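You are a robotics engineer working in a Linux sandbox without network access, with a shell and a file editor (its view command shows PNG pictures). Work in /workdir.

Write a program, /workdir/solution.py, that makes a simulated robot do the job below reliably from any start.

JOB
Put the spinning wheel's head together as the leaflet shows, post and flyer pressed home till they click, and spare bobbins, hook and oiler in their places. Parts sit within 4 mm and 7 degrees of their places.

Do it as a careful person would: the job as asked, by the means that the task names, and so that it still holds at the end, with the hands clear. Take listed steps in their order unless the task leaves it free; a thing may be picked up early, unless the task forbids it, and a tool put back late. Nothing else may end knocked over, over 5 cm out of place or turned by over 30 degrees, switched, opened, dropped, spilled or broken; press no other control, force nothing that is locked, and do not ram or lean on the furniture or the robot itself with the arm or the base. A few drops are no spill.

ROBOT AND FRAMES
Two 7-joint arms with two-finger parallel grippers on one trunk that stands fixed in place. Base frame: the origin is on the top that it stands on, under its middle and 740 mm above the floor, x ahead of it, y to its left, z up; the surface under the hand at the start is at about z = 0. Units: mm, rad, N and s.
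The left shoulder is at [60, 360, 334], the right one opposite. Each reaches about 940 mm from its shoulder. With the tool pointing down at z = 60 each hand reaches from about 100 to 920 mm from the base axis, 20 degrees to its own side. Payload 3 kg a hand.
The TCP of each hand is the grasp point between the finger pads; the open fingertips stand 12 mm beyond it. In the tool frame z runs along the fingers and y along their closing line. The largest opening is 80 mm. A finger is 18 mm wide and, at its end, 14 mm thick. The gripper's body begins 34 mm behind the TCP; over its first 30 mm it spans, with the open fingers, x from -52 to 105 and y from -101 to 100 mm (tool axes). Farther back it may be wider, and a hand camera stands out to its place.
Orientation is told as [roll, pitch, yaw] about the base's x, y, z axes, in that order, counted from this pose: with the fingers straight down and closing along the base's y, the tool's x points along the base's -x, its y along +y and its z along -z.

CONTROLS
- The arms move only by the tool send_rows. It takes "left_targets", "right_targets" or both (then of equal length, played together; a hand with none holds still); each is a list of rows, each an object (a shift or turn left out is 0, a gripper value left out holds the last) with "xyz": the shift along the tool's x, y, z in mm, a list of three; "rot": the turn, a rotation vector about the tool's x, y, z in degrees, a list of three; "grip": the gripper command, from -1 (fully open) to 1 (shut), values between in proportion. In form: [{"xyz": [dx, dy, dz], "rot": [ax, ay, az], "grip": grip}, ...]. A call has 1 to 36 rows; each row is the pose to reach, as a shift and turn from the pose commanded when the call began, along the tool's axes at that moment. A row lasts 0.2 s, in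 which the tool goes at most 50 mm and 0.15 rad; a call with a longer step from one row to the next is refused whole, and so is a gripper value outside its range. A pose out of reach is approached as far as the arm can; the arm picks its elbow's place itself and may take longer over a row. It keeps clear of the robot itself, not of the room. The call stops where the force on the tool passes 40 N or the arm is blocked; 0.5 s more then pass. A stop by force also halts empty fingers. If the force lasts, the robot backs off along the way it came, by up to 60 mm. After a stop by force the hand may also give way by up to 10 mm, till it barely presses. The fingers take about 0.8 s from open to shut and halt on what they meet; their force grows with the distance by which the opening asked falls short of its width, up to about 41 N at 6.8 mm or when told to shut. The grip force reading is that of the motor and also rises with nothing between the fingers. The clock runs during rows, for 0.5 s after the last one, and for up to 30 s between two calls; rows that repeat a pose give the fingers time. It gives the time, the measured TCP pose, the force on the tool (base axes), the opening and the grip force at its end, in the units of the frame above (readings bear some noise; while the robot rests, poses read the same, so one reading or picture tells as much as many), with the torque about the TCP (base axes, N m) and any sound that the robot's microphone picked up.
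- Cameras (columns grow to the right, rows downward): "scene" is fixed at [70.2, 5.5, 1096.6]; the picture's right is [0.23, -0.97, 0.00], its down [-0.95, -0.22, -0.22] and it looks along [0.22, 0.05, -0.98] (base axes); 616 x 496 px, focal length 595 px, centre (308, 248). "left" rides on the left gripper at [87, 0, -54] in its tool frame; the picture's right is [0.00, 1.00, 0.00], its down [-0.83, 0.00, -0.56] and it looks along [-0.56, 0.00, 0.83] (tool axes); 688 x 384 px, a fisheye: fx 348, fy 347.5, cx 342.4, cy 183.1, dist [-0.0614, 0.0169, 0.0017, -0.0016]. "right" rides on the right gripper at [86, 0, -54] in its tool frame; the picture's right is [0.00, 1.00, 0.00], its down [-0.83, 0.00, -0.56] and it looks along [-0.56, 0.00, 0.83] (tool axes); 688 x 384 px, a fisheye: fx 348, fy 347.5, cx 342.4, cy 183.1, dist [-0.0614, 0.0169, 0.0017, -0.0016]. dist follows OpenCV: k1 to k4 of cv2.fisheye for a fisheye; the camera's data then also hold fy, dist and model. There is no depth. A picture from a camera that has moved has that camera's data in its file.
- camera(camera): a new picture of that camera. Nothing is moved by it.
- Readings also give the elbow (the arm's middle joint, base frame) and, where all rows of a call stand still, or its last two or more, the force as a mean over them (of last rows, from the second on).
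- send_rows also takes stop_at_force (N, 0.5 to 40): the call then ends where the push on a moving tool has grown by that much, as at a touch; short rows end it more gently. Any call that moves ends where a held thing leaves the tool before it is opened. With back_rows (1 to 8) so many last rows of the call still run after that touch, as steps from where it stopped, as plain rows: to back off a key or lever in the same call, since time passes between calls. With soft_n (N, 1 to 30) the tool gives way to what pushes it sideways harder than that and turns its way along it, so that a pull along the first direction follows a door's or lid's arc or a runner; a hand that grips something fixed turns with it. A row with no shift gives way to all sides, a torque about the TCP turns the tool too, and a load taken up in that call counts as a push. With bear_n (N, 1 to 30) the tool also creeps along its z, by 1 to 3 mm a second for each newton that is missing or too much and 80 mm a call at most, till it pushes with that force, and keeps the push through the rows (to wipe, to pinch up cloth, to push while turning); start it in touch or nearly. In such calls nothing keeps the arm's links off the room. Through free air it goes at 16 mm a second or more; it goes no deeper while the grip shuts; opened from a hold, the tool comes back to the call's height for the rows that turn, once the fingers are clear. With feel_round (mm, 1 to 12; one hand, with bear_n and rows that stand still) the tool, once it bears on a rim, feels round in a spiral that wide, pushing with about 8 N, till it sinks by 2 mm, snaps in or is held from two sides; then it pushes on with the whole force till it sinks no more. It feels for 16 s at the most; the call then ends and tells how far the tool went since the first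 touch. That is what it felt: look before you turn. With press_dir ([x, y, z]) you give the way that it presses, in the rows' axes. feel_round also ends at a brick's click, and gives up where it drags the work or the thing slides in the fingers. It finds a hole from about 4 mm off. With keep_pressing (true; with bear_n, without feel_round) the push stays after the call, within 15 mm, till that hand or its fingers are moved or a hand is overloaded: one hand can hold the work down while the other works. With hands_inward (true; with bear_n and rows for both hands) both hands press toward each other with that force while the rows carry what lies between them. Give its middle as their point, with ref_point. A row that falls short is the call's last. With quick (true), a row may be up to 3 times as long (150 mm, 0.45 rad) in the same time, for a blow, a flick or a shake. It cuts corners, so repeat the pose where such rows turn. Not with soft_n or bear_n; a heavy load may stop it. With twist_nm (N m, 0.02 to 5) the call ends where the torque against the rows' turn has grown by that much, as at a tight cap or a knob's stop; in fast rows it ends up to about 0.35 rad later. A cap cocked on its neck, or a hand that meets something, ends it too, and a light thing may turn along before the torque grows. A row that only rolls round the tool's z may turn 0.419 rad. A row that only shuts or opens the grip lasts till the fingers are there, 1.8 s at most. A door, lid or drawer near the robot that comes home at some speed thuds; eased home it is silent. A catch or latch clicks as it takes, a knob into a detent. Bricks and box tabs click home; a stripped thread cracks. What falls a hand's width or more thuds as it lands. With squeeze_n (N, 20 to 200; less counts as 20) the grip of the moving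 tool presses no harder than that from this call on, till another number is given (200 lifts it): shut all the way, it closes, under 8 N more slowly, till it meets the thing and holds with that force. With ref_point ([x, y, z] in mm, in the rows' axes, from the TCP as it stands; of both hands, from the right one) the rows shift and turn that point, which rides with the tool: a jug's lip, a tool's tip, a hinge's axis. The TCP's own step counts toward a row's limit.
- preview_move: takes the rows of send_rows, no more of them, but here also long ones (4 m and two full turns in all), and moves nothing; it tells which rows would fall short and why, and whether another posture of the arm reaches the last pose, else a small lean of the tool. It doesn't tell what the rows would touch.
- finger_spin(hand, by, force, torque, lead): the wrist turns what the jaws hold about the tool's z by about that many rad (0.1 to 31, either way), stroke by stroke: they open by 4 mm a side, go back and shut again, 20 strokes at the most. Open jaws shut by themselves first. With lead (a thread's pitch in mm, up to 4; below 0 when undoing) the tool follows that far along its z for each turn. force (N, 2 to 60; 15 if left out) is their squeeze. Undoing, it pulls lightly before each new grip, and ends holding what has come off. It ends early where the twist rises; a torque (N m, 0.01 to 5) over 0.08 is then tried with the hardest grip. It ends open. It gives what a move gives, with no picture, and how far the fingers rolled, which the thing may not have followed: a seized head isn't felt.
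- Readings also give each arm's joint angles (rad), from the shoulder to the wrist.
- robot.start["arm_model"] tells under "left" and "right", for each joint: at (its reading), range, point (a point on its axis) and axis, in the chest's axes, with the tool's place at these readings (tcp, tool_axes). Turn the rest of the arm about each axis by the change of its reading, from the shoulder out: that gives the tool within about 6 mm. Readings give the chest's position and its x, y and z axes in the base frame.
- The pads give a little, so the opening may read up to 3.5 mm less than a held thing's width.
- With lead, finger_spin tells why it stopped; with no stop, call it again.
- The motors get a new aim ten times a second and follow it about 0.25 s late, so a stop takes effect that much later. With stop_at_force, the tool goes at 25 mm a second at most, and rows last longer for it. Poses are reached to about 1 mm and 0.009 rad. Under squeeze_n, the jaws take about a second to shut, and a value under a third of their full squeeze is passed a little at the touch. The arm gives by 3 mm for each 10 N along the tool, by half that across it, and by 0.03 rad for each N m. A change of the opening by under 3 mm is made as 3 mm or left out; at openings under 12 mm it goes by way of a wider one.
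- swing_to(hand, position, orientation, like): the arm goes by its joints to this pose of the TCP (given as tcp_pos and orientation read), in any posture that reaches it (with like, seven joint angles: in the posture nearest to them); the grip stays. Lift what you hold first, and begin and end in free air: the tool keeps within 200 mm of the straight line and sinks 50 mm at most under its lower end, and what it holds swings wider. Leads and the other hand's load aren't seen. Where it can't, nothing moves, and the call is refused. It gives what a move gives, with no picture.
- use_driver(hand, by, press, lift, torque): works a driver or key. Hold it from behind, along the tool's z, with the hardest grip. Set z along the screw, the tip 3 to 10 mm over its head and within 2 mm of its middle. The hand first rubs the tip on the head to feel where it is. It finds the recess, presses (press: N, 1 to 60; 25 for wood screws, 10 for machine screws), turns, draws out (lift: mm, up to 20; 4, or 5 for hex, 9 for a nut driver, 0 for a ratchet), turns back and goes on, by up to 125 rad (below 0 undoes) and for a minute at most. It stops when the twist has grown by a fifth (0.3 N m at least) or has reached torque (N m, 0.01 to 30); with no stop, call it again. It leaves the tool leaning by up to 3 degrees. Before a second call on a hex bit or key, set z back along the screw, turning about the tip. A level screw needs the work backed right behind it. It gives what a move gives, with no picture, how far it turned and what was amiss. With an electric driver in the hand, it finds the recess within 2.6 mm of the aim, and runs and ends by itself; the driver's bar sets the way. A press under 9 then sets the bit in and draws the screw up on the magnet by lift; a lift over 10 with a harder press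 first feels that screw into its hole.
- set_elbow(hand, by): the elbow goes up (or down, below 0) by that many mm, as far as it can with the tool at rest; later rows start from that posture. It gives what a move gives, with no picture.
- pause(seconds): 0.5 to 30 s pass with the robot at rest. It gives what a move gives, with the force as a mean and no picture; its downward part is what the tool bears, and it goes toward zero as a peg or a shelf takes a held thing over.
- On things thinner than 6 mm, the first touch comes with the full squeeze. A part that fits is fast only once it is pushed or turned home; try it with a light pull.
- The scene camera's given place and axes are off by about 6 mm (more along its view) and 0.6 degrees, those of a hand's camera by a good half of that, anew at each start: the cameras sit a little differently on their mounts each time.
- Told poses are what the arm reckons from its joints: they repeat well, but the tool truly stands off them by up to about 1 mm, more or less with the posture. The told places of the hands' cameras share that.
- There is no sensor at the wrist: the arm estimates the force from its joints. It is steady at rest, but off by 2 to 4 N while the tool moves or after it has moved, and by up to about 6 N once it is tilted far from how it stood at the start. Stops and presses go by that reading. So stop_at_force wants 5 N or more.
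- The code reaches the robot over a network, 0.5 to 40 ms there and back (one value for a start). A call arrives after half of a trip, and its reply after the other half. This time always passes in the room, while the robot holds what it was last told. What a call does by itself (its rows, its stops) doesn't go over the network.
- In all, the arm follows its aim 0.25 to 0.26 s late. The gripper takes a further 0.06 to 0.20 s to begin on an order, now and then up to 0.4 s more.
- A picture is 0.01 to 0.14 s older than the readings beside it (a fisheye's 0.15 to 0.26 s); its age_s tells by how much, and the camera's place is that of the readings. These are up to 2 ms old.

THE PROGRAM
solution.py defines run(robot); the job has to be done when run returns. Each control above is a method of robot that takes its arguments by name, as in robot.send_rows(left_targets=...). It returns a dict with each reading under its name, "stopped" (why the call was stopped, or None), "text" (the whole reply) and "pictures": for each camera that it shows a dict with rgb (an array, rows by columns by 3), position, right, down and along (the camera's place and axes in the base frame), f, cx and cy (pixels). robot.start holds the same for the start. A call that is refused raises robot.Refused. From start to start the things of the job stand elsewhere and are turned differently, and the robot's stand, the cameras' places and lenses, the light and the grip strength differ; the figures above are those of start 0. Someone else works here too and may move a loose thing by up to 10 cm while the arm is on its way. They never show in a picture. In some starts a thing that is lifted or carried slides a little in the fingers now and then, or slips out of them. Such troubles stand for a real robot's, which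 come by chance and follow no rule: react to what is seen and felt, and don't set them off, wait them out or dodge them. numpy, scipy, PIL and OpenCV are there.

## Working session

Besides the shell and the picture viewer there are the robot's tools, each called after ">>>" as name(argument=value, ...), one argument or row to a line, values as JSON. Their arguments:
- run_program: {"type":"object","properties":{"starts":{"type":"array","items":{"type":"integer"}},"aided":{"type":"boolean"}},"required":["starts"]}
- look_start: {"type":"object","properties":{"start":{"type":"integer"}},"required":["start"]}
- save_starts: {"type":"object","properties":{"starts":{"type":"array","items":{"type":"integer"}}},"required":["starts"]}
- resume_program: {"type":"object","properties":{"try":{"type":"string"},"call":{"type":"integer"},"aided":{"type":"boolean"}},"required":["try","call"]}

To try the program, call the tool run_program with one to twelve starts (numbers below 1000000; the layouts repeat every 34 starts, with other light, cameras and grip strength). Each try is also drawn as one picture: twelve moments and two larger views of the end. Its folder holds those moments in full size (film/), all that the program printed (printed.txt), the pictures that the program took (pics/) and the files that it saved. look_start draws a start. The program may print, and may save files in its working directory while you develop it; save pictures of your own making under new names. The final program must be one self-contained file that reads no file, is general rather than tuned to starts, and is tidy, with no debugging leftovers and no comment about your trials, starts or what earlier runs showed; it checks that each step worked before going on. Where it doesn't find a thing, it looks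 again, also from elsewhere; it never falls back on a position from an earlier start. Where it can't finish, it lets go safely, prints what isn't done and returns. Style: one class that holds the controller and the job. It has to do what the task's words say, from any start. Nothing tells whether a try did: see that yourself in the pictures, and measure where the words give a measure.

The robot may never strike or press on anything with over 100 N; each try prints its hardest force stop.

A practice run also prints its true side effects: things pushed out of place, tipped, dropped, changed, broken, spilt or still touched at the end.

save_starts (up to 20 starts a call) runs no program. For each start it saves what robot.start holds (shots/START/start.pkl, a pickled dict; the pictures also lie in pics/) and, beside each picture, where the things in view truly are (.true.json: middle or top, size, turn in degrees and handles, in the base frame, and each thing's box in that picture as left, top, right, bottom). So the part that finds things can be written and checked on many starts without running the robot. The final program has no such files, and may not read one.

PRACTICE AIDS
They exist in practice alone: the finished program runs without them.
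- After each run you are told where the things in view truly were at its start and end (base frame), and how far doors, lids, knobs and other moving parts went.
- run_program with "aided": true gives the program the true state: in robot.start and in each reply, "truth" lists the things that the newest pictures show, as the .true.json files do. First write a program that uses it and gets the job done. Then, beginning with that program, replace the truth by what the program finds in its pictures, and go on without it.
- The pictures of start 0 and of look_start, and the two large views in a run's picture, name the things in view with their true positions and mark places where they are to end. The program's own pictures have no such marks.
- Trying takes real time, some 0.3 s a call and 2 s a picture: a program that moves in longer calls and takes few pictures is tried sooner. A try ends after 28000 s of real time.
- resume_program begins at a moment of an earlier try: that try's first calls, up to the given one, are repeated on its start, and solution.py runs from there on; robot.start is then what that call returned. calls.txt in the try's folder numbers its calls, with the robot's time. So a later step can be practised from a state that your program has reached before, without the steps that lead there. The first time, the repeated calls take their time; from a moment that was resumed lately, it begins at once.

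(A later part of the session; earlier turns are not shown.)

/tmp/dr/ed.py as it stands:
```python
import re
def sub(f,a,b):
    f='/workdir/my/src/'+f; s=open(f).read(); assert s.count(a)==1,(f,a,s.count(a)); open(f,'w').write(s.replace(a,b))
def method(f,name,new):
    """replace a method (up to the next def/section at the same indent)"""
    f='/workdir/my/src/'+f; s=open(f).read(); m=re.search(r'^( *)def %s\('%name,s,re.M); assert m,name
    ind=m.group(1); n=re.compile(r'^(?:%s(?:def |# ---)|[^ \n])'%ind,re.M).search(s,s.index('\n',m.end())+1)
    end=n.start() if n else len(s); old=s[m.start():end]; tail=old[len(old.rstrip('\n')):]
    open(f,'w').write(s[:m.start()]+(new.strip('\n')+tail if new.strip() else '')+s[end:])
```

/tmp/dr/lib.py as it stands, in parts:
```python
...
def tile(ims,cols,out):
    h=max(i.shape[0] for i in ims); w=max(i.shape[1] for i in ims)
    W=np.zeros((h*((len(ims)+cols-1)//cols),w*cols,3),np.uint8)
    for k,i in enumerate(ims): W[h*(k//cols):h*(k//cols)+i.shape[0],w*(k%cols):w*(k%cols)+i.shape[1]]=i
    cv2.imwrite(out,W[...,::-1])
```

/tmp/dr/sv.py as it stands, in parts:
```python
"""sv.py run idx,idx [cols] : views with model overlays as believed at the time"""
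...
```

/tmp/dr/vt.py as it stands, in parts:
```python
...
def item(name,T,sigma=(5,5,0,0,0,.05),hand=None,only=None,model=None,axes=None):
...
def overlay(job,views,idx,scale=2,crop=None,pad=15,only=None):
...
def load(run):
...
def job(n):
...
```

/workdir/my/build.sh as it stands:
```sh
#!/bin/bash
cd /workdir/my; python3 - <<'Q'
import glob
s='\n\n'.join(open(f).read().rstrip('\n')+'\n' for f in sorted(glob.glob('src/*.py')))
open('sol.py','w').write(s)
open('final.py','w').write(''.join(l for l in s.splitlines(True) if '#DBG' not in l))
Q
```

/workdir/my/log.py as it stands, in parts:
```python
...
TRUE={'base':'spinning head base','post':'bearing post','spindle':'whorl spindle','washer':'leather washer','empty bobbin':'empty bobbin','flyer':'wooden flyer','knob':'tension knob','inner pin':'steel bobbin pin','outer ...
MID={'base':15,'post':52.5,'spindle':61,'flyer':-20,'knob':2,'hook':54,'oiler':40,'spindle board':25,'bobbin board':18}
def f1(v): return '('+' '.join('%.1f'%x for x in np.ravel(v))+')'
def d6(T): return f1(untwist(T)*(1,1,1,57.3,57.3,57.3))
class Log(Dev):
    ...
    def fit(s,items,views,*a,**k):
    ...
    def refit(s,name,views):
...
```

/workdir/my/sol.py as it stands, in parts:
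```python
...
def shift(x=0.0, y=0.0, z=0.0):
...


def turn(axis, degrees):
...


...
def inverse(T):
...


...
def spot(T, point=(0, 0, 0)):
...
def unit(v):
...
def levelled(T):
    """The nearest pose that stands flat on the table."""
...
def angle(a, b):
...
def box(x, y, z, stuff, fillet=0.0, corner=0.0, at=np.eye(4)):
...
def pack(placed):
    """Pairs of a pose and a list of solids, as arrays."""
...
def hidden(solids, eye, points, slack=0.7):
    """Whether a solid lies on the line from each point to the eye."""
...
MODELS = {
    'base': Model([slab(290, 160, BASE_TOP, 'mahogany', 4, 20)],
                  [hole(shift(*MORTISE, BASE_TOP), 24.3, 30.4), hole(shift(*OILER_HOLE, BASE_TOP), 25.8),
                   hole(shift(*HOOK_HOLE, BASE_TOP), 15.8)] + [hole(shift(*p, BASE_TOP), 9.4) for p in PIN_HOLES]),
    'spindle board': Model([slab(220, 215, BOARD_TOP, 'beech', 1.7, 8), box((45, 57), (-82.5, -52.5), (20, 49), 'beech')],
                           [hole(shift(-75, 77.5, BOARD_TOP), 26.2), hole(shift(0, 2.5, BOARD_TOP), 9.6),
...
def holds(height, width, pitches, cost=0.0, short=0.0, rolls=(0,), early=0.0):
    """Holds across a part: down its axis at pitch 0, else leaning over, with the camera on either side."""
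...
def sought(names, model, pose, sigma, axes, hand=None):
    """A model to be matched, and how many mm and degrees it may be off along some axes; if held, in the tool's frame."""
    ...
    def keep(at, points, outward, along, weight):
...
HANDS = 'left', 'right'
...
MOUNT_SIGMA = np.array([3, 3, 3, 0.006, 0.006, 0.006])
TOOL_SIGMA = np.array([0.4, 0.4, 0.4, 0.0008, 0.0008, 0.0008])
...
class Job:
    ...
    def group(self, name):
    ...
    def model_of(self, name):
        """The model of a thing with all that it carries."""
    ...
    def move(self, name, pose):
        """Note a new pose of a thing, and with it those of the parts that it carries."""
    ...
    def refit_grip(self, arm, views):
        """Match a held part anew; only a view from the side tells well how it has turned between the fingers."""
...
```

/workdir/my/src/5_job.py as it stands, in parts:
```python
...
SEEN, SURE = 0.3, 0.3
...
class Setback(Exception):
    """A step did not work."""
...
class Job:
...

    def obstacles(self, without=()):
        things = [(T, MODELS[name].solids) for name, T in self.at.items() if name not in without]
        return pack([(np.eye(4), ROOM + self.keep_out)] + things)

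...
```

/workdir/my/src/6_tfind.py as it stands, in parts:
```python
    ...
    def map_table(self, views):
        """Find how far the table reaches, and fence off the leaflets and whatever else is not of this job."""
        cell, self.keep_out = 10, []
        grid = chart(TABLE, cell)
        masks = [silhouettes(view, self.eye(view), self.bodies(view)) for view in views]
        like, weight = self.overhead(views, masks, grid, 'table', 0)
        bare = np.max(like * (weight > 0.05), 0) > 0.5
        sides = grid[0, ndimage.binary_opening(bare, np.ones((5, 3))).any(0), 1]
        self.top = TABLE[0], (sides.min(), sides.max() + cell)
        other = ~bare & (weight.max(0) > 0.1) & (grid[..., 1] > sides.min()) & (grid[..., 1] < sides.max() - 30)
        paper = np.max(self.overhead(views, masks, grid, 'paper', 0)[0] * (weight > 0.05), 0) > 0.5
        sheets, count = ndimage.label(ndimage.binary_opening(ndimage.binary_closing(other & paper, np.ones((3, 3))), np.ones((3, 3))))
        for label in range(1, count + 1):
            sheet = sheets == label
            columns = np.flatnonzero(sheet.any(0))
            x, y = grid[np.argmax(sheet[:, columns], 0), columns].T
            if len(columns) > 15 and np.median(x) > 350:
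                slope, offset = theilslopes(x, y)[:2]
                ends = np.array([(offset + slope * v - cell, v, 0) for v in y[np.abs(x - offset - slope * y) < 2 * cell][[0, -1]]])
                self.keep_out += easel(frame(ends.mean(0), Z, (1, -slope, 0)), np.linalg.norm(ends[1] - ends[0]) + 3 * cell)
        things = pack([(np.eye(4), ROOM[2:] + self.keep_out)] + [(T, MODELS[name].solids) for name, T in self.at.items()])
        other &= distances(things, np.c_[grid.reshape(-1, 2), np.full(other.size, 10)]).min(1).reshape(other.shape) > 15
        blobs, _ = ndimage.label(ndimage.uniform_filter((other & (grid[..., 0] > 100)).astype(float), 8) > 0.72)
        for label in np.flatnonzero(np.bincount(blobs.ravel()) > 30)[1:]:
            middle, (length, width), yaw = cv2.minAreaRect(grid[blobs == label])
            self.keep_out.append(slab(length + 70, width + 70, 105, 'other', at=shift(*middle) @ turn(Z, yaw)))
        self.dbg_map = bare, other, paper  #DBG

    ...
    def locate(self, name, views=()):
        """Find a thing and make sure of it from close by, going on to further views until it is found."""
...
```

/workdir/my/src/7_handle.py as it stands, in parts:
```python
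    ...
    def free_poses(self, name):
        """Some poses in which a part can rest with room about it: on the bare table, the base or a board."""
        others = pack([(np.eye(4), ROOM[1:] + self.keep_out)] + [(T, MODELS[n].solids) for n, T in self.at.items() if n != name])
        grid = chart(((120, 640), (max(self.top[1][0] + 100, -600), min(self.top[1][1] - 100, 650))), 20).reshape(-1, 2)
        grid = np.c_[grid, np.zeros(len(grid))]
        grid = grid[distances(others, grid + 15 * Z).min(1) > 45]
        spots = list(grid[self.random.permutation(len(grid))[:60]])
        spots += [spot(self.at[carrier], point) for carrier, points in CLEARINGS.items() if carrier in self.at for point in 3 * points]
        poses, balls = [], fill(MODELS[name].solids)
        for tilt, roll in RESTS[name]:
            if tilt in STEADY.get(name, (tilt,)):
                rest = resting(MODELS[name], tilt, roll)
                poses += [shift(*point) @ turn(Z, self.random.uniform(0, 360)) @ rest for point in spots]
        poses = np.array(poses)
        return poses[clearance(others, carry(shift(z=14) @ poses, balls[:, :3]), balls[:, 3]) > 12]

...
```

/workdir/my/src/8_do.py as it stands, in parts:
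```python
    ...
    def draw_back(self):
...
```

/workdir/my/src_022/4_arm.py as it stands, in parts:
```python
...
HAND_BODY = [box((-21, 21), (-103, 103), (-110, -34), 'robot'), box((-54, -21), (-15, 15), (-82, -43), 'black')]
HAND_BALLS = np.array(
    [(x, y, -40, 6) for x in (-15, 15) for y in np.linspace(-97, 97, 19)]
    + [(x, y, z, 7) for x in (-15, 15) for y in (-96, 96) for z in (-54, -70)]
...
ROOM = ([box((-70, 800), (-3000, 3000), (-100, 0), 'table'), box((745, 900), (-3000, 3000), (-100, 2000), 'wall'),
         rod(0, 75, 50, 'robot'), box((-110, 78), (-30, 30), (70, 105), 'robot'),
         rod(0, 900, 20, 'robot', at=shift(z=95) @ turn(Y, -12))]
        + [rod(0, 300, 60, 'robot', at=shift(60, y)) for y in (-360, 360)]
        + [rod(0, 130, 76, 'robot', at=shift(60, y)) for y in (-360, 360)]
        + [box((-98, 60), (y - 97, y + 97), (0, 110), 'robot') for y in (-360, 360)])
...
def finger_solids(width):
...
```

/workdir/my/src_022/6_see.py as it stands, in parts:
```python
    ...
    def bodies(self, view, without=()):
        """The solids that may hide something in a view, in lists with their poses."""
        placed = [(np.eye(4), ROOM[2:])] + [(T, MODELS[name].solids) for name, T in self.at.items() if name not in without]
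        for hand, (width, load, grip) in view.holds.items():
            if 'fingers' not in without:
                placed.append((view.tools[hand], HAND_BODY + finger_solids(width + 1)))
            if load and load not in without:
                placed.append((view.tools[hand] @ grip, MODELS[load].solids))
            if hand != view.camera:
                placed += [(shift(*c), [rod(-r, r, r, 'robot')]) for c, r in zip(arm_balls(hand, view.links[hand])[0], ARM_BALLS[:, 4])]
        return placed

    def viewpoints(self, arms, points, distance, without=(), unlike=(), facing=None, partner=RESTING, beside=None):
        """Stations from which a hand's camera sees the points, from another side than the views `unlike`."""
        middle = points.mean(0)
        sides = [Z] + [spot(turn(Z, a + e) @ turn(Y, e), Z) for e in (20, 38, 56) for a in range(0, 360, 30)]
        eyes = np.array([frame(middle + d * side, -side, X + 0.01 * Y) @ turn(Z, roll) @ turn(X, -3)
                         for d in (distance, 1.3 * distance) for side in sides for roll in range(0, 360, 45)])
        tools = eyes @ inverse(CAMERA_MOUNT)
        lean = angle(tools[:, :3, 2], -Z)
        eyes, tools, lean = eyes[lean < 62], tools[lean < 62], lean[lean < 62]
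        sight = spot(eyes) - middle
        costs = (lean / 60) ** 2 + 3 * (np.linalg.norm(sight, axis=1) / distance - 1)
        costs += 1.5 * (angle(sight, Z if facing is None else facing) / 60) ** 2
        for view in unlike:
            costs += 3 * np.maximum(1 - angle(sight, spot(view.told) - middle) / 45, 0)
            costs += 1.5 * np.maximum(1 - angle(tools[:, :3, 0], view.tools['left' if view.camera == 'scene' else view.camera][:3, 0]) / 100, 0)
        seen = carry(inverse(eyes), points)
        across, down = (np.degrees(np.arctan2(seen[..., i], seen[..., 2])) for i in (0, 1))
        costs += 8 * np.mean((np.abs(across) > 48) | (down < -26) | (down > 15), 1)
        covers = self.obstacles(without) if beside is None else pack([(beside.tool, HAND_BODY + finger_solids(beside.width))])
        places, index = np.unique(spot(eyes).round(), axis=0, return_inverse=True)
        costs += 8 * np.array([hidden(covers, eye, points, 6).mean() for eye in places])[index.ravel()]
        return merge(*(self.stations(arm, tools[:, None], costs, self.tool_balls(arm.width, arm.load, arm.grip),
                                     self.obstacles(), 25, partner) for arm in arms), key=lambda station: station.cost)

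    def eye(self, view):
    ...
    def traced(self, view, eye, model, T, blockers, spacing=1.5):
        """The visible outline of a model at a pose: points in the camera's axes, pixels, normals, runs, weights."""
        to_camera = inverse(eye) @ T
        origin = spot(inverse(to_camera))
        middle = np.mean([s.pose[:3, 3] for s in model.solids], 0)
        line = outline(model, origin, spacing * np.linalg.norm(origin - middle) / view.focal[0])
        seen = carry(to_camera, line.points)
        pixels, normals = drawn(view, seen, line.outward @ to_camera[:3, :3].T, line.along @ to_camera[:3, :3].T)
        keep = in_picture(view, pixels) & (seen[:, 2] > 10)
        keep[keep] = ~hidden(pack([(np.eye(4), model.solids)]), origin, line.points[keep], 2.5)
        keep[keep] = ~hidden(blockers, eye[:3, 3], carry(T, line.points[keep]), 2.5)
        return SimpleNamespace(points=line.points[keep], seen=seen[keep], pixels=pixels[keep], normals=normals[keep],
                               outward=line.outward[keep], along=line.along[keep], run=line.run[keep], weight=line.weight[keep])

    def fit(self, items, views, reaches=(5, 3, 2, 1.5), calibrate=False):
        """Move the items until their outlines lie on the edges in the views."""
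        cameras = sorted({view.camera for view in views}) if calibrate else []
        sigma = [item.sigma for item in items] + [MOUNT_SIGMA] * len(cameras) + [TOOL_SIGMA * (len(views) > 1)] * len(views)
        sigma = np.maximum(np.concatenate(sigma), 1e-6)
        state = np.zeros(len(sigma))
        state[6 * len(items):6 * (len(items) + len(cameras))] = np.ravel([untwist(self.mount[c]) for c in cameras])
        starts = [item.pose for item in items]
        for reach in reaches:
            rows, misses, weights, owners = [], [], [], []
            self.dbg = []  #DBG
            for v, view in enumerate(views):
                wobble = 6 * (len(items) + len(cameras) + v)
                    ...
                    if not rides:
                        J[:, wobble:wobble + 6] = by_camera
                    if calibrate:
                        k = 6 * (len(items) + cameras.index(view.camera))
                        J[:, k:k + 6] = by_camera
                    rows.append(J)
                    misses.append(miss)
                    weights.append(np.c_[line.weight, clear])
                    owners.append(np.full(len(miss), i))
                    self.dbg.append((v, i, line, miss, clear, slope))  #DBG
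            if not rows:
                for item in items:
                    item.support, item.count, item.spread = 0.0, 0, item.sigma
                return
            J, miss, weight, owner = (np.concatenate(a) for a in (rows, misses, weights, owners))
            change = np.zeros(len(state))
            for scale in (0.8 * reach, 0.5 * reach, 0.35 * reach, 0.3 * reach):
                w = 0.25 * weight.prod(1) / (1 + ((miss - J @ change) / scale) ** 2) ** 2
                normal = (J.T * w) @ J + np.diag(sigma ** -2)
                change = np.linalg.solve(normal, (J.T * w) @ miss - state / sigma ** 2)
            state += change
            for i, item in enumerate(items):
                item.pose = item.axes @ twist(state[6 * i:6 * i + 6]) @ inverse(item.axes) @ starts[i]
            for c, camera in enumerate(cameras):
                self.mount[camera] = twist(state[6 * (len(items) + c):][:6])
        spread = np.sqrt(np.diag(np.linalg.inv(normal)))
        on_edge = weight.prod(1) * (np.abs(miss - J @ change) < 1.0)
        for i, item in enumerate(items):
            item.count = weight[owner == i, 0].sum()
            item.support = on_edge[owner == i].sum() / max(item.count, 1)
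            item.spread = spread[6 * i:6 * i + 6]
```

```bash
cd /workdir/my; export OMP_NUM_THREADS=1 OPENBLAS_NUM_THREADS=1; python3 - <<'Q'
from ed import *
sub('6_see.py',"""        sigma = [item.sigma for item in items] + [MOUNT_SIGMA] * len(cameras) + [TOOL_SIGMA * (len(views) > 1)] * len(views)
""","""        holders = [item.hand for item in items if item.hand]
        sigma = [item.sigma for item in items] + [MOUNT_SIGMA] * len(cameras)
        sigma += [TOOL_SIGMA * (len(views) > 1 and view.camera not in holders) * (1 + len(holders)) for view in views]
""")
Q
./build.sh; cat > h2.py <<'Q'
from vt import *
import glob
from log import TRUE,MID,d6,f1
E={}
for run in sorted(glob.glob('/workdir/runs/022_*')):
    run=run.split('/')[-1]; vs=load(run); j=job(int(run.split('start')[1])); last=None
    for i,(a,b) in enumerate(zip(vs,vs[1:])):
        if a.camera in HANDS and b.camera in HANDS and a.camera!=b.camera and a.holds[a.camera][1] and np.allclose(a.tools[a.camera],b.tools[a.camera],atol=.5):
            w,name,grip=a.holds[a.camera]
            if name==last and name!='spindle': continue
            last=name
            j.at=dict(a.at); j.on=dict(a.on); j.mount=a.mount; arm=j.arms[a.camera]; arm.load,arm.grip=name,grip; arm.tool=a.tools[a.camera]
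            def rel():
                tr=a.truth+b.truth; p=spot(arm.tool@arm.grip,(0,0,MID.get(name,0)))
                c=[t for t in tr if t['name']==TRUE[name]]; bb=[t for t in tr if t['name']==TRUE['base']]
                if not c or not bb: return np.zeros(3)
                t=min(c,key=lambda t:np.linalg.norm(p-t['centre']))
                return (p-t['centre'])-(spot(j.at['base'],(0,0,15))-bb[0]['centre'])
            j.refit('base',[a,b]); j.refit_grip(arm,[a,b]); e1=rel()
            pose=j.at['base']
            base=sought(j.group('base'),j.model_of('base'),pose,(2,2,0.6,0.1,0.1,0.6),pose)
            it=sought([name],MODELS[name],arm.grip,(3,.5,3,.6,4,.6),np.eye(4),arm.hand)
            j.fit([it,base],[a,b],(4,3,2,1.5)); g=arm.grip; arm.grip=it.pose; j.move('base',base.pose); e2=rel()
            print(run,i,name,f1(e1),f1(e2),'sup %.2f n %d'%(it.support,it.count),d6(it.pose@inverse(g)),f1(it.spread*(1,1,1,57,57,57)))
            E.setdefault(name,[]).append(np.r_[e1,e2])
for n,e in E.items(): print(n,np.sqrt(np.mean(np.square(e),0)))
Q
python3 h2.py
```

```text
022_start100 19 post (0.4 -1.9 -1.1) (0.4 -0.0 -0.7) sup 0.72 n 569 (0.3 -0.1 -0.2 0.6 0.2 0.1) (0.3 0.2 0.3 0.4 0.2 0.4)
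022_start100 47 knob (-1.7 1.7 0.4) (-0.7 1.2 1.3) sup 0.53 n 521 (0.6 0.1 -0.4 -0.1 -0.6 0.0) (0.4 0.1 0.3 0.4 0.8 0.6)
022_start100 66 oiler (0.9 0.6 0.0) (1.3 0.3 0.3) sup 0.66 n 831 (0.4 0.0 -0.4 -0.0 -0.4 0.0) (0.2 0.1 0.2 0.2 0.3 0.6)
022_start71 23 post (0.5 -2.5 2.2) (0.5 -2.3 1.0) sup 0.55 n 313 (-0.6 0.2 0.6 0.1 0.1 0.1) (0.9 0.2 0.6 0.5 0.3 0.4)
022_start71 36 spindle (0.3 -0.4 -3.5) (-0.2 -0.0 -3.6) sup 0.56 n 556 (-0.4 -0.0 0.2 0.0 -0.0 -0.0) (2.3 0.1 0.6 0.6 0.6 0.1)
022_start71 39 spindle (0.6 0.1 -4.3) (0.5 0.8 -4.6) sup 0.51 n 561 (-0.6 -0.0 0.1 0.0 0.1 0.0) (2.4 0.1 0.6 0.6 0.6 0.1)
022_start71 44 spindle (1.0 0.1 -3.9) (0.2 0.2 -3.9) sup 0.53 n 568 (-0.1 0.0 0.0 -0.0 -0.0 -0.0) (2.4 0.1 0.6 0.6 0.6 0.1)
022_start71 57 spindle (0.4 -0.3 -3.4) (-0.4 -0.4 -3.4) sup 0.62 n 538 (0.5 -0.0 -0.1 0.0 -0.2 -0.0) (2.3 0.1 0.6 0.6 0.7 0.1)
022_start71 59 spindle (-0.1 -2.3 -3.9) (-0.9 -2.3 -3.6) sup 0.64 n 545 (0.4 -0.0 -0.2 0.0 0.1 0.0) (2.3 0.1 0.6 0.6 0.7 0.1)
022_start71 61 spindle (1.3 -2.2 -3.7) (0.5 -2.6 -3.5) sup 0.64 n 554 (0.8 -0.0 -0.1 0.0 -0.2 -0.0) (2.2 0.1 0.6 0.6 0.7 0.1)
022_start73 22 post (0.8 0.1 1.5) (0.0 0.4 -0.1) sup 0.39 n 571 (-0.5 0.4 0.1 -0.2 -0.6 -0.2) (0.2 0.2 0.3 0.3 0.2 0.2)
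022_start73 44 flyer (-0.2 2.0 1.0) (0.6 1.1 1.9) sup 0.60 n 255 (-0.2 0.0 0.1 -0.0 -0.2 -0.1) (0.4 0.1 0.3 0.3 1.0 0.3)
022_start77 29 post (-0.2 -0.2 -0.3) (0.1 0.6 0.0) sup 0.64 n 669 (0.6 -0.1 -0.4 0.1 -0.2 0.4) (0.5 0.2 0.5 0.1 0.2 0.4)
022_start85 41 knob (-0.3 -4.2 0.1) (0.0 -3.9 0.3) sup 0.50 n 537 (0.2 0.0 -0.1 0.0 -0.2 0.0) (0.3 0.1 0.2 0.3 0.6 0.6)
022_start90 20 post (-0.2 0.0 -1.0) (-0.4 0.4 -0.8) sup 0.68 n 320 (0.4 0.1 -0.2 -0.1 0.1 -0.1) (0.9 0.3 0.6 0.5 0.3 0.4)
022_start90 29 spindle (0.1 2.2 0.5) (-0.5 1.4 0.5) sup 0.20 n 1347 (-0.2 0.0 -0.1 0.0 -0.2 0.1) (0.1 0.3 0.3 0.6 0.3 0.3)
022_start94 27 spindle (0.5 -0.6 0.8) (0.9 -0.2 0.6) sup 0.80 n 632 (-0.9 -0.0 0.0 -0.0 0.2 0.0) (0.9 0.1 0.4 0.6 0.2 0.1)
022_start94 50 knob (-1.6 -0.4 0.6) (-0.5 -0.4 0.8) sup 0.51 n 473 (-0.5 -0.0 0.3 0.0 0.2 0.0) (0.4 0.1 0.3 0.5 0.5 0.6)
022_start94 61 outer pin (-0.9 0.9 -0.3) (-0.8 0.9 0.2) sup 0.77 n 608 (-0.0 -0.0 0.0 0.0 -0.0 0.0) (0.5 0.0 0.3 0.5 0.1 0.3)
022_start98 19 post (-0.1 -1.2 -0.7) (-0.1 -0.2 -0.8) sup 0.72 n 553 (0.0 -0.1 -0.0 0.1 -0.0 0.1) (0.3 0.1 0.3 0.3 0.3 0.3)
post [0.43 1.39 1.27 0.32 1.   0.69]
knob [1.36 2.62 0.4  0.52 2.36 0.93]
oiler [0.9  0.58 0.04 1.26 0.28 0.32]
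spindle [0.67 1.4  3.31 0.57 1.36 3.27]
flyer [0.25 1.99 0.95 0.57 1.15 1.87]
outer pin [0.91 0.87 0.32 0.8  0.86 0.18]
```

```bash
cd /workdir/my; export OMP_NUM_THREADS=1 OPENBLAS_NUM_THREADS=1; python3 sv.py 022_start71 36,37,57,58 2; cp v.png m0.png; python3 sv.py 022_start85 41,42,45,46 2; cp v.png m1.png
```

```text
76
80
```

View /workdir/my/m0.png

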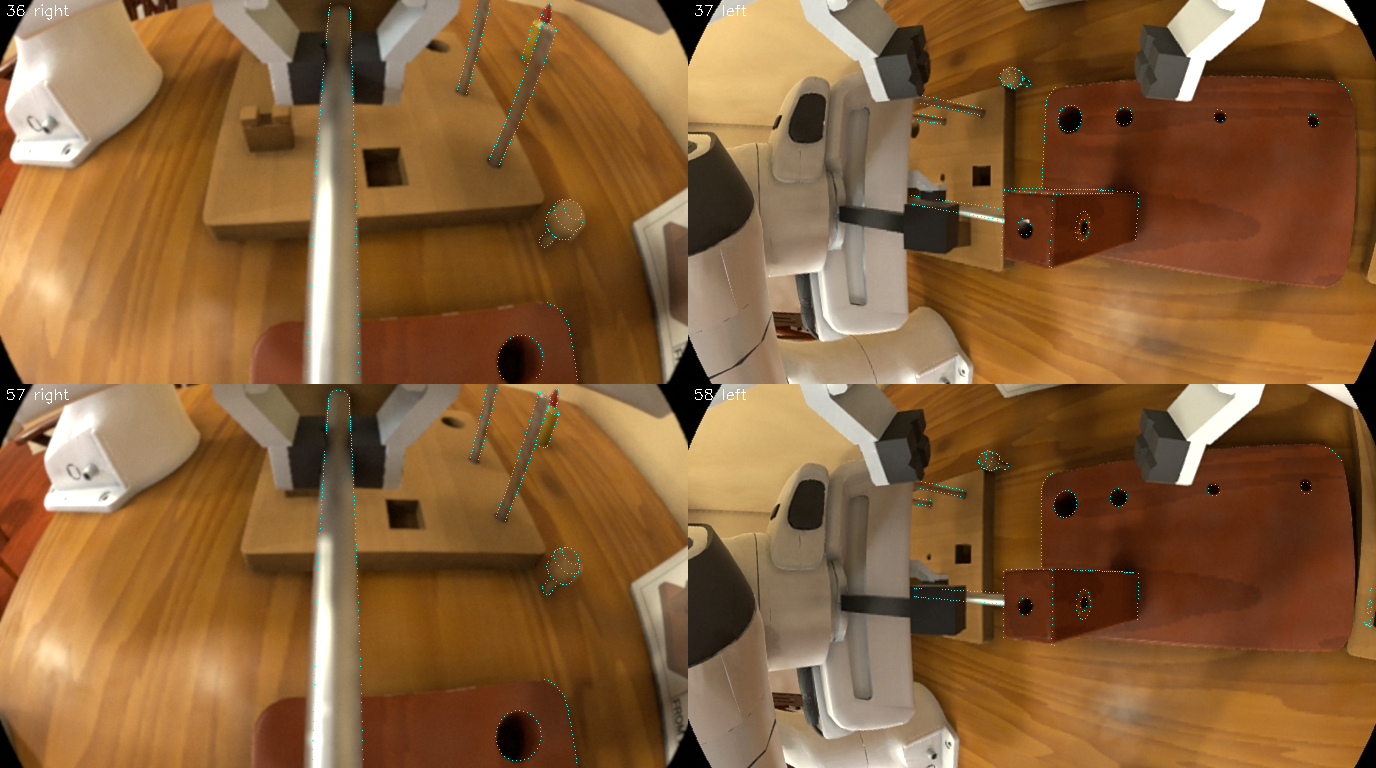

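View /workdir/my/m1.png

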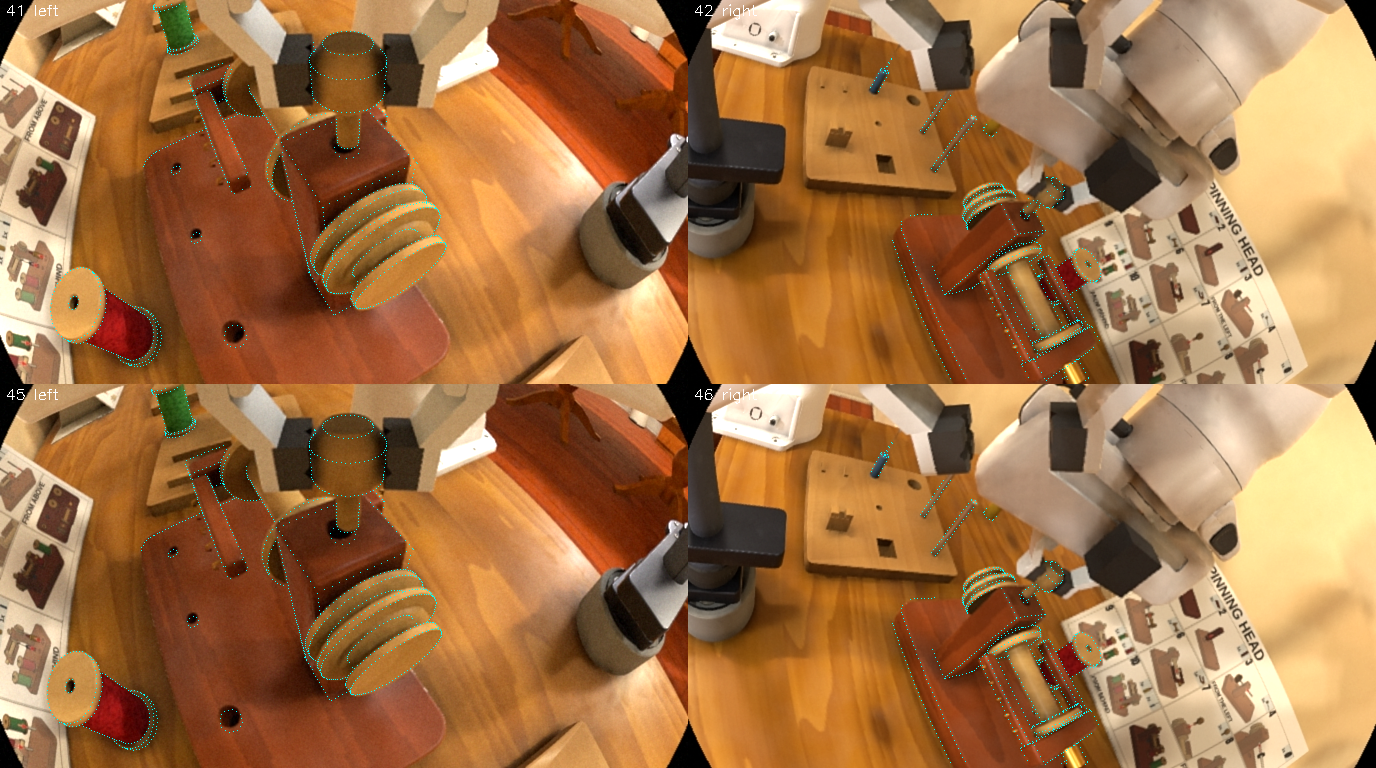

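```bash
cd /workdir/my; export OMP_NUM_THREADS=1 OPENBLAS_NUM_THREADS=1; python3 - <<'Q'
from ed import *
sub('4_arm.py',"HAND_BALLS = np.array(\n","CAMERA_BODY = [box((73, 104), (-14, 14), (-85, -52), 'black'), box((21, 73), (-8, 8), (-98, -73), 'black')]\nHAND_BALLS = np.array(\n")
sub('6_see.py',"""            if hand != view.camera:
""","""            if hand != view.camera:
                placed.append((view.tools[hand], CAMERA_BODY))
""")
sub('6_see.py',"for e in (20, 38, 56) for a","for e in (20, 38, 56, 72) for a")
sub('6_see.py',"""        covers = self.obstacles(without) if beside is None else pack([(beside.tool, HAND_BODY + finger_solids(beside.width))])
""","""        covers = self.obstacles(without, [(beside.tool, HAND_BODY + CAMERA_BODY + finger_solids(beside.width))] if beside else [])
""")
sub('5_job.py',"""    def obstacles(self, without=()):
        things = [(T, MODELS[name].solids) for name, T in self.at.items() if name not in without]
        return pack([(np.eye(4), ROOM + self.keep_out)] + things)""","""    def obstacles(self, without=(), more=(), room=ROOM):
        things = [(T, MODELS[name].solids) for name, T in self.at.items() if name not in without]
        return pack([(np.eye(4), room + self.keep_out), *things, *more])""")
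sub('7_handle.py',"""        others = pack([(np.eye(4), ROOM[1:] + self.keep_out)] + [(T, MODELS[n].solids) for n, T in self.at.items() if n != name])
""","""        others = self.obstacles([name], room=ROOM[1:])
""")
sub('7_handle.py',"""        others = pack([(np.eye(4), ROOM[1:] + self.keep_out)]
                      + [(T, MODELS[n].solids) for n, T in self.at.items() if n not in self.group('base')])
""","""        others = self.obstacles(self.group('base'), room=ROOM[1:])
""")
sub('6_tfind.py',"""        things = pack([(np.eye(4), ROOM[2:] + self.keep_out)] + [(T, MODELS[name].solids) for name, T in self.at.items()])
""","""        things = self.obstacles(room=ROOM[2:])
""")
# per view evidence
sub('6_see.py',"owners.append(np.full(len(miss), i))","owners.append(np.full((len(miss), 2), (i, v)))")
sub('6_see.py',"item.support, item.count, item.spread = 0.0, 0, item.sigma","item.support = item.count = item.evidence = 0")
sub('6_see.py',"""        spread = np.sqrt(np.diag(np.linalg.inv(normal)))
        on_edge = weight.prod(1) * (np.abs(miss - J @ change) < 1.0)
        for i, item in enumerate(items):
            item.count = weight[owner == i, 0].sum()
            item.support = on_edge[owner == i].sum() / max(item.count, 1)
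            item.spread = spread[6 * i:6 * i + 6]""","""        on_edge = weight.prod(1) * (np.abs(miss - J @ change) < 1.0)
        for i, item in enumerate(items):
            mine = owner[:, 0] == i
            hits, counts = (np.bincount(owner[mine, 1], values[mine], len(views)) for values in (on_edge, weight[:, 0]))
            item.count, item.support, item.evidence = counts.sum(), hits.sum() / max(counts.sum(), 1), np.mean(hits / (counts + 30))""")
sub('6_see.py','''"""Move the items until their outlines lie on the edges in the views."""''','''"""Move the items until their outlines lie on the edges in the views, and tell in each how well they do."""''')

method('8_do.py','refit_grip','''
    def track_base(self, views):
        """Match the base anew; if it is no longer about where it was, look for it."""
        if not self.refit('base', views):
            self.draw_back()
            self.locate('base')
            raise Setback('the base had moved')

    def refit_grip(self, arm, views, sideways):
        """Match a held part anew and tell whether that worked; only a view from the side shows how it has turned in the fingers."""
        def held(pose, slide, lean):
            return sought([arm.load], MODELS[arm.load], pose, (slide, 0.4, slide, 0.5, lean, 0.5), np.eye(4), arm.hand)

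        sag = -unit(arm.tool[2, :3] * (1, 0, 1))
        items = [held(shift(*slide * sag) @ turn(Y, lean) @ arm.grip, 3, 4) for slide in (0, 5, 10)
                 for lean in (0, 4, -4, 9, -9, 16, -16, 25, -25)] if sideways else [held(arm.grip, 1.2, 1.2)]
        for item in items:
            self.fit([item], views, (10, 6, 3.5, 2, 1.5))
            if items[0].evidence > 0.55:
                break
        else:
            item = max(items, key=lambda item: item.evidence * (1.15 if item is items[0] else 1))
        if sideways:
            item, base = held(item.pose, 3, 4), self.as_seen('base', (2, 2, 0.6, 0.1, 0.1, 0.6))
            self.fit([item, base], views, (4, 3, 2, 1.5))
            self.move('base', base.pose)
        if item.support > SEEN:
            arm.grip = item.pose
        return item.support > 1.3 * SEEN
''')
method('8_do.py','refit','''
    def as_seen(self, name, sigma):
        """The base or a board with all that it carries, to be matched near where it is thought to be."""
        pose = levelled(self.at[name])
        return sought(self.group(name), self.model_of(name), pose, sigma, pose)

    def refit(self, name, views):
        """Match the base or a board anew; it counts as shifted only if that matches better."""
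        still, shifted = (self.as_seen(name, (far, far, 0.2, 0.05, 0.05, far / 2.5)) for far in (0.6, 5))
        self.fit([still], views, (3.5, 2, 1.5))
        self.fit([shifted], views, (16, 10, 6, 3.5, 2, 1.5))
        item = shifted if shifted.support > 1.12 * still.support + 0.04 and shifted.count > 60 else still
        if item.count > 60 and item.support < SEEN:
            return False
        self.move(name, item.pose)
        return True
''')
Q
./build.sh; cat > h2.py <<'Q'
from vt import *
import glob
from log import TRUE,MID,d6,f1
E={}
class J(Job):
    def fit(s,items,*a,**k): super().fit(items,*a,**k); s.its.append(items[0])
for run in sorted(glob.glob('/workdir/runs/%s_*'%sys.argv[1])):
    run=run.split('/')[-1]; vs=load(run); j=job(int(run.split('start')[1])); j.__class__=J; last=None
    for i,(a,b) in enumerate(zip(vs,vs[1:])):
        if a.camera in HANDS and b.camera in HANDS and a.camera!=b.camera and a.holds[a.camera][1] and np.allclose(a.tools[a.camera],b.tools[a.camera],atol=.5):
            w,name,grip=a.holds[a.camera]
            if name==last and name!='spindle': continue
            last=name; j.its=[]
            j.at=dict(a.at); j.on=dict(a.on); j.mount=a.mount; arm=j.arms[a.camera]; arm.load,arm.grip=name,grip; arm.tool=a.tools[a.camera]
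            def rel():
                tr=a.truth+b.truth; p=spot(arm.tool@arm.grip,(0,0,MID.get(name,0)))
                c=[t for t in tr if t['name']==TRUE[name]]; bb=[t for t in tr if t['name']==TRUE['base']]
                if not c or not bb: return np.zeros(3)
                t=min(c,key=lambda t:np.linalg.norm(p-t['centre']))
                return (p-t['centre'])-(spot(j.at['base'],(0,0,15))-bb[0]['centre'])
            j.refit('base',[a,b]); j.its=[]; t=time.time(); r=j.refit_grip(arm,[a,b],True); e=rel(); it=j.its[-1]
            print(run[4:],i,name,r,f1(e),'sup %.2f ev %.2f n %d'%(it.support,it.evidence,it.count),d6(it.pose@inverse(grip)),'first %.2f'%j.its[0].evidence,np.sort([x.evidence for x in j.its[:-1]])[::-1][:4].round(2),'%.1fs'%(time.time()-t))
Q
python3 h2.py 022
```

```text
start100 19 post True (0.4 0.0 -0.7) sup 0.72 ev 0.70 n 570 (0.1 -0.0 0.5 0.7 1.5 0.1) first 0.60 [0.6] 0.2s
start100 47 knob True (-0.8 1.2 1.3) sup 0.53 ev 0.49 n 521 (-0.3 0.2 0.3 -0.2 -1.2 0.0) first 0.37 [0.38 0.37 0.37 0.36] 1.8s
start100 66 oiler True (1.3 0.3 0.3) sup 0.66 ev 0.58 n 831 (1.0 0.0 -0.7 -0.0 -0.3 0.0) first 0.61 [0.61] 0.5s
start71 23 post True (0.5 -2.3 0.9) sup 0.56 ev 0.39 n 312 (1.1 0.3 -0.4 0.1 0.5 0.2) first 0.39 [0.42 0.41 0.39 0.39] 1.9s
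start71 36 spindle True (0.0 3.2 -0.4) sup 0.75 ev 0.62 n 464 (-3.4 0.1 0.7 -0.0 5.2 -0.1) first 0.45 [0.54 0.54 0.53 0.53] 2.0s
start71 39 spindle True (0.5 0.8 -4.6) sup 0.55 ev 0.29 n 469 (-1.1 -0.0 0.5 0.0 0.5 0.1) first 0.45 [0.5  0.49 0.49 0.45] 2.1s
start71 44 spindle True (0.4 -0.1 -3.9) sup 0.59 ev 0.31 n 467 (-0.4 -0.0 -0.2 -0.0 0.6 -0.1) first 0.47 [0.53 0.52 0.52 0.47] 2.1s
start71 57 spindle True (-0.5 -0.4 -3.4) sup 0.71 ev 0.57 n 449 (1.1 -0.0 -0.1 0.0 -1.1 0.0) first 0.51 [0.56 0.55 0.54 0.51] 3.3s
start71 59 spindle True (-0.9 -2.1 -3.6) sup 0.73 ev 0.60 n 458 (0.9 -0.0 -0.0 0.0 -0.3 -0.0) first 0.58 [0.58] 0.4s
start71 61 spindle True (0.5 -2.6 -3.5) sup 0.72 ev 0.58 n 467 (1.3 -0.0 -0.6 0.0 -0.9 -0.2) first 0.60 [0.6] 0.4s
start73 22 post False (0.0 0.7 0.0) sup 0.36 ev 0.36 n 569 (-0.9 0.4 0.5 0.3 -0.9 0.1) first 0.50 [0.5  0.35 0.34 0.33] 2.4s
start73 44 flyer True (0.6 1.0 1.8) sup 0.60 ev 0.27 n 255 (-0.6 0.1 0.6 0.1 -2.8 -0.3) first 0.25 [0.27 0.27 0.27 0.26] 2.4s
start77 29 post True (0.1 0.6 0.1) sup 0.64 ev 0.58 n 671 (1.1 -0.1 -0.9 0.3 -0.5 0.5) first 0.61 [0.61] 0.2s
start85 41 knob True (0.1 -3.9 0.3) sup 0.50 ev 0.45 n 537 (0.2 0.1 -0.2 0.0 -0.2 0.0) first 0.46 [0.46 0.46 0.46 0.45] 1.8s
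start90 20 post True (-0.4 6.2 -3.2) sup 0.65 ev 0.51 n 744 (-3.2 0.1 2.3 -0.1 -7.2 0.0) first 0.44 [0.53 0.51 0.45 0.44] 2.0s
start90 29 spindle True (0.1 0.5 0.7) sup 0.64 ev 0.57 n 1742 (0.7 0.1 0.5 -0.0 -3.2 -0.2) first 0.33 [0.55 0.5  0.35 0.34] 3.6s
start94 27 spindle True (1.1 -0.2 0.6) sup 0.80 ev 0.72 n 632 (-1.3 -0.0 0.5 -0.0 4.7 0.2) first 0.58 [0.58] 0.3s
start94 50 knob True (-0.5 -0.4 0.8) sup 0.51 ev 0.39 n 472 (0.2 0.0 -0.3 -0.0 0.6 -0.0) first 0.51 [0.52 0.52 0.51 0.51] 1.7s
start94 61 outer pin True (-0.8 0.8 0.2) sup 0.76 ev 0.60 n 608 (-1.1 -0.0 -0.4 0.1 -1.3 0.1) first 0.60 [0.6] 0.3s
start98 19 post True (-0.1 -0.2 -0.8) sup 0.72 ev 0.69 n 553 (0.0 -0.1 0.2 -0.1 0.6 0.3) first 0.69 [0.69] 0.2s
```

```bash
cd /workdir/my; export OMP_NUM_THREADS=1 OPENBLAS_NUM_THREADS=1; python3 sv.py 022_start90 20,21 2; cp v.png m0.png; python3 sv.py 022_start73 22,23 2; cp v.png m1.png; python3 -c "
import cv2,numpy as np
cv2.imwrite('v.png',np.vstack([cv2.imread('m0.png'),cv2.imread('m1.png')]))"
```

```text
42
71
```

View /workdir/my/v.png

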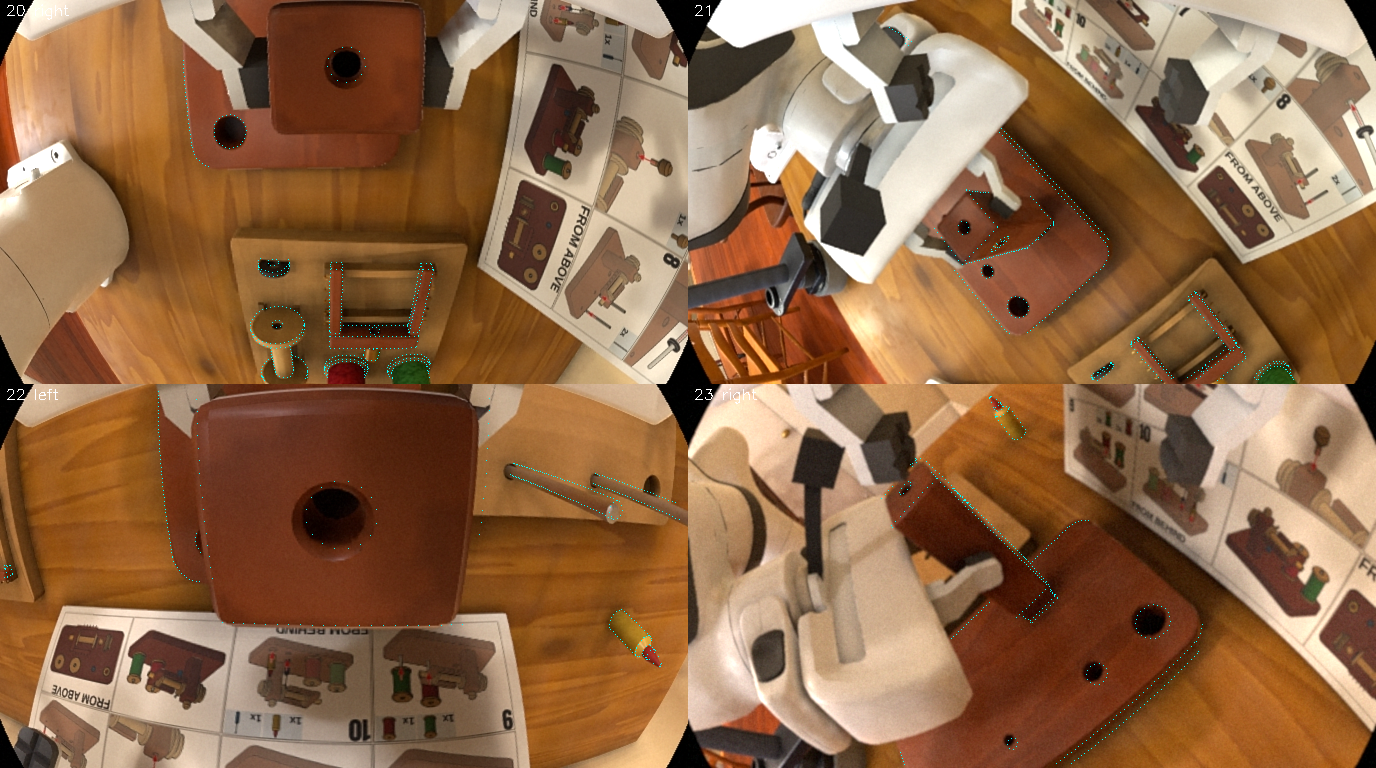

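```bash
cd /workdir/my; export OMP_NUM_THREADS=1 OPENBLAS_NUM_THREADS=1; python3 - <<'Q'
from ed import *
sub('6_see.py',"""        keep[keep] = ~hidden(pack([(np.eye(4), model.solids)]), origin, line.points[keep], 2.5)
""","""        cores = [s._replace(half=s.half - 0.3 * s.fillet) for s in model.solids]
        keep[keep] = ~hidden(pack([(np.eye(4), cores)]), origin, line.points[keep], 2.5)
""")
sub('6_see.py',"np.mean(hits / (counts + 30))","np.mean((hits + 15) / (counts + 30))")
sub('6_see.py',"        costs += 1.5 * (angle(sight, Z if facing is None else facing) / 60) ** 2\n","        costs += (angle(sight, Z) / 49 if facing is None else angle(sight, facing) / 30) ** 2\n")
sub('8_do.py',"if items[0].evidence > 0.55:","if items[0].evidence > 0.6:")
Q
./build.sh; python3 h2.py 022; grep -n facing src/*
```

```text
start100 19 post True (0.3 -0.0 -0.4) sup 0.80 ev 0.77 n 1044 (-0.1 0.1 0.6 0.5 1.4 0.1) first 0.77 [0.77] 0.3s
start100 47 knob True (-0.6 1.0 1.5) sup 0.54 ev 0.56 n 521 (-0.4 0.2 0.4 -0.2 -1.1 0.0) first 0.43 [0.44 0.44 0.43 0.43] 1.9s
start100 66 oiler True (1.2 0.4 0.3) sup 0.66 ev 0.63 n 831 (0.9 0.0 -0.6 -0.0 -0.2 0.0) first 0.65 [0.65] 0.8s
start71 23 post True (0.3 -0.2 -0.1) sup 0.62 ev 0.60 n 576 (-0.5 0.2 -0.8 0.2 -0.6 -0.1) first 0.62 [0.62] 0.3s
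start71 36 spindle True (-0.2 2.1 0.1) sup 0.75 ev 0.71 n 465 (-2.2 0.1 0.3 -0.0 5.0 -0.1) first 0.55 [0.64 0.64 0.64 0.63] 2.2s
start71 39 spindle True (-0.0 0.8 -4.1) sup 0.55 ev 0.40 n 469 (-1.1 -0.0 0.4 0.0 0.6 0.1) first 0.55 [0.61 0.6  0.6  0.56] 2.2s
start71 44 spindle True (0.0 0.2 -3.7) sup 0.59 ev 0.42 n 467 (-0.4 -0.0 -0.2 -0.0 0.7 -0.1) first 0.58 [0.63 0.63 0.62 0.58] 2.4s
start71 57 spindle True (-0.9 0.0 -3.2) sup 0.71 ev 0.69 n 450 (1.1 -0.0 -0.1 0.0 -1.0 0.0) first 0.64 [0.64] 0.3s
start71 59 spindle True (-1.1 -2.0 -3.3) sup 0.72 ev 0.70 n 458 (1.0 -0.0 -0.1 0.0 -0.3 -0.0) first 0.70 [0.7] 0.3s
start71 61 spindle True (0.6 -2.7 -3.4) sup 0.64 ev 0.45 n 465 (1.4 -0.0 -0.5 0.0 -1.0 -0.2) first 0.69 [0.69] 0.3s
start73 22 post True (0.3 0.3 -0.0) sup 0.46 ev 0.49 n 795 (-0.8 0.6 0.9 0.5 -0.5 0.1) first 0.45 [0.45 0.45 0.38 0.38] 2.9s
start73 44 flyer True (0.7 0.7 1.5) sup 0.60 ev 0.54 n 255 (-0.6 0.1 0.6 0.1 -2.8 -0.3) first 0.53 [0.54 0.54 0.54 0.54] 4.0s
start77 29 post True (-0.9 0.6 -1.2) sup 0.75 ev 0.74 n 1197 (-0.2 0.1 0.0 0.2 -0.0 0.3) first 0.73 [0.73] 0.4s
start85 41 knob True (0.2 -3.4 0.8) sup 0.46 ev 0.44 n 534 (0.7 0.2 -0.4 0.0 -0.7 0.0) first 0.52 [0.52 0.52 0.52 0.51] 2.8s
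start90 20 post True (-0.2 -0.2 0.2) sup 0.62 ev 0.60 n 555 (0.1 -0.0 0.4 -0.2 -1.0 0.0) first 0.58 [0.64 0.63 0.61 0.61] 2.4s
start90 29 spindle True (0.4 0.2 0.8) sup 0.62 ev 0.57 n 1741 (0.7 0.1 0.5 -0.0 -3.2 -0.2) first 0.35 [0.57 0.53 0.38 0.37] 3.8s
start94 27 spindle True (1.4 -0.0 0.4) sup 0.80 ev 0.77 n 631 (-1.7 -0.0 0.7 -0.0 4.7 0.2) first 0.62 [0.62] 0.3s
start94 50 knob True (-0.5 -0.6 1.0) sup 0.60 ev 0.59 n 471 (0.2 0.0 -0.3 -0.0 0.6 -0.0) first 0.58 [0.59 0.59 0.58 0.58] 1.9s
start94 61 outer pin True (-0.9 0.6 0.4) sup 0.76 ev 0.67 n 608 (-1.1 -0.0 -0.4 0.1 -1.3 0.1) first 0.67 [0.67] 0.4s
start98 19 post True (-0.1 0.5 -0.4) sup 0.78 ev 0.76 n 1124 (-0.1 -0.1 0.1 0.5 0.3 0.1) first 0.74 [0.74] 0.3s
src/3_vision.py:114:        facing = (np.sum(first * sight, 1) > 0).astype(int) + (np.sum(second * sight, 1) > 0)
src/3_vision.py:117:        bulge = np.where((facing == 2)[:, None], unit(first + second), outward)
src/3_vision.py:118:        weight = np.where(facing == 0, 0, np.where((facing == 1) | is_hole, 1, 0.4))
src/6_see.py:29:    def viewpoints(self, arms, points, distance, without=(), unlike=(), facing=None, partner=RESTING, beside=None):
src/6_see.py:40:        costs += (angle(sight, Z) / 49 if facing is None else angle(sight, facing) / 30) ** 2
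src/6_tfind.py:163:    def look(self, points, distance, unlike=(), arms=None, without=(), facing=None):
src/6_tfind.py:166:        return self.snap(self.reach(self.viewpoints(arms, points, distance, without, unlike, facing)).arm.hand)
src/8_do.py:193:                return bool(self.reach(self.viewpoints([other], points, distance, facing=side, partner=arm.joints, beside=arm), True))
```

```bash
cd /workdir/my; export OMP_NUM_THREADS=1 OPENBLAS_NUM_THREADS=1; cat > h3.py <<'Q'
from vt import *
from log import TRUE,MID,d6,f1
ims=[]
for run,i in (('022_start85',41),('022_start100',47),('022_start94',50)):
    vs=load(run); j=job(int(run.split('start')[1])); a,b=vs[i:i+2]
    w,name,grip=a.holds[a.camera]
    j.at=dict(a.at); j.on=dict(a.on); j.mount=a.mount; arm=j.arms[a.camera]; arm.load,arm.grip=name,grip; arm.tool=a.tools[a.camera]
    j.refit('base',[a,b]); j.refit_grip(arm,[a,b],True)
    print(w,[t for t in a.truth if t['name'] in (TRUE[name],TRUE['post'])],spot(arm.tool@arm.grip,(0,0,2)),(arm.tool@arm.grip)[:3,2],spot(j.at['post'],(0,0,52.5)),arm.tool[:3,1])
    ims+=[cv2.resize(im,(330,int(330*im.shape[0]/im.shape[1]))) for im in overlay(j,[a,b],[0,1],5,True,14,[0])]
tile(ims,6,'v.png')
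Q
python3 h3.py
```

```text
21.1 [{'name': 'tension knob', 'centre': [262.0, -91.0, 182.0], 'size': [22.0, 22.0, 40.0], 'yaw': 160.0, 'tilt': 1, 'foot_top_z': [161.0, 202.0]}, {'name': 'bearing post', 'centre': [262.0, -94.0, 82.0], 'size': [36.0, 40.0, 152.0], 'yaw': -85.0, 'tilt': 0, 'foot_top_z': [7.0, 158.0]}] [262.21 -91.99 182.38] [0.01 0.02 1.  ] [262.21 -92.12  82.11] [ 0.91 -0.42 -0.  ]
21.1 [{'name': 'tension knob', 'centre': [349.0, 112.0, 181.0], 'size': [22.0, 22.0, 40.0], 'yaw': -175.0, 'tilt': 1, 'foot_top_z': [161.0, 202.0]}, {'name': 'bearing post', 'centre': [347.0, 112.0, 82.0], 'size': [36.0, 40.0, 152.0], 'yaw': -3.0, 'tilt': 0, 'foot_top_z': [7.0, 158.0]}] [348.62 111.22 181.49] [ 0.02 -0.    1.  ] [347.47 110.69  81.42] [-0.55 -0.84 -0.  ]
21.1 [{'name': 'tension knob', 'centre': [409.0, 350.0, 182.0], 'size': [22.0, 22.0, 40.0], 'yaw': -134.0, 'tilt': 1, 'foot_top_z': [161.0, 202.0]}, {'name': 'bearing post', 'centre': [408.0, 350.0, 82.0], 'size': [36.0, 40.0, 152.0], 'yaw': 155.0, 'tilt': 0, 'foot_top_z': [7.0, 158.0]}] [408.49 349.79 181.94] [0.01 0.01 1.  ] [408.1  350.06  81.51] [-0.35  0.94 -0.  ]
```

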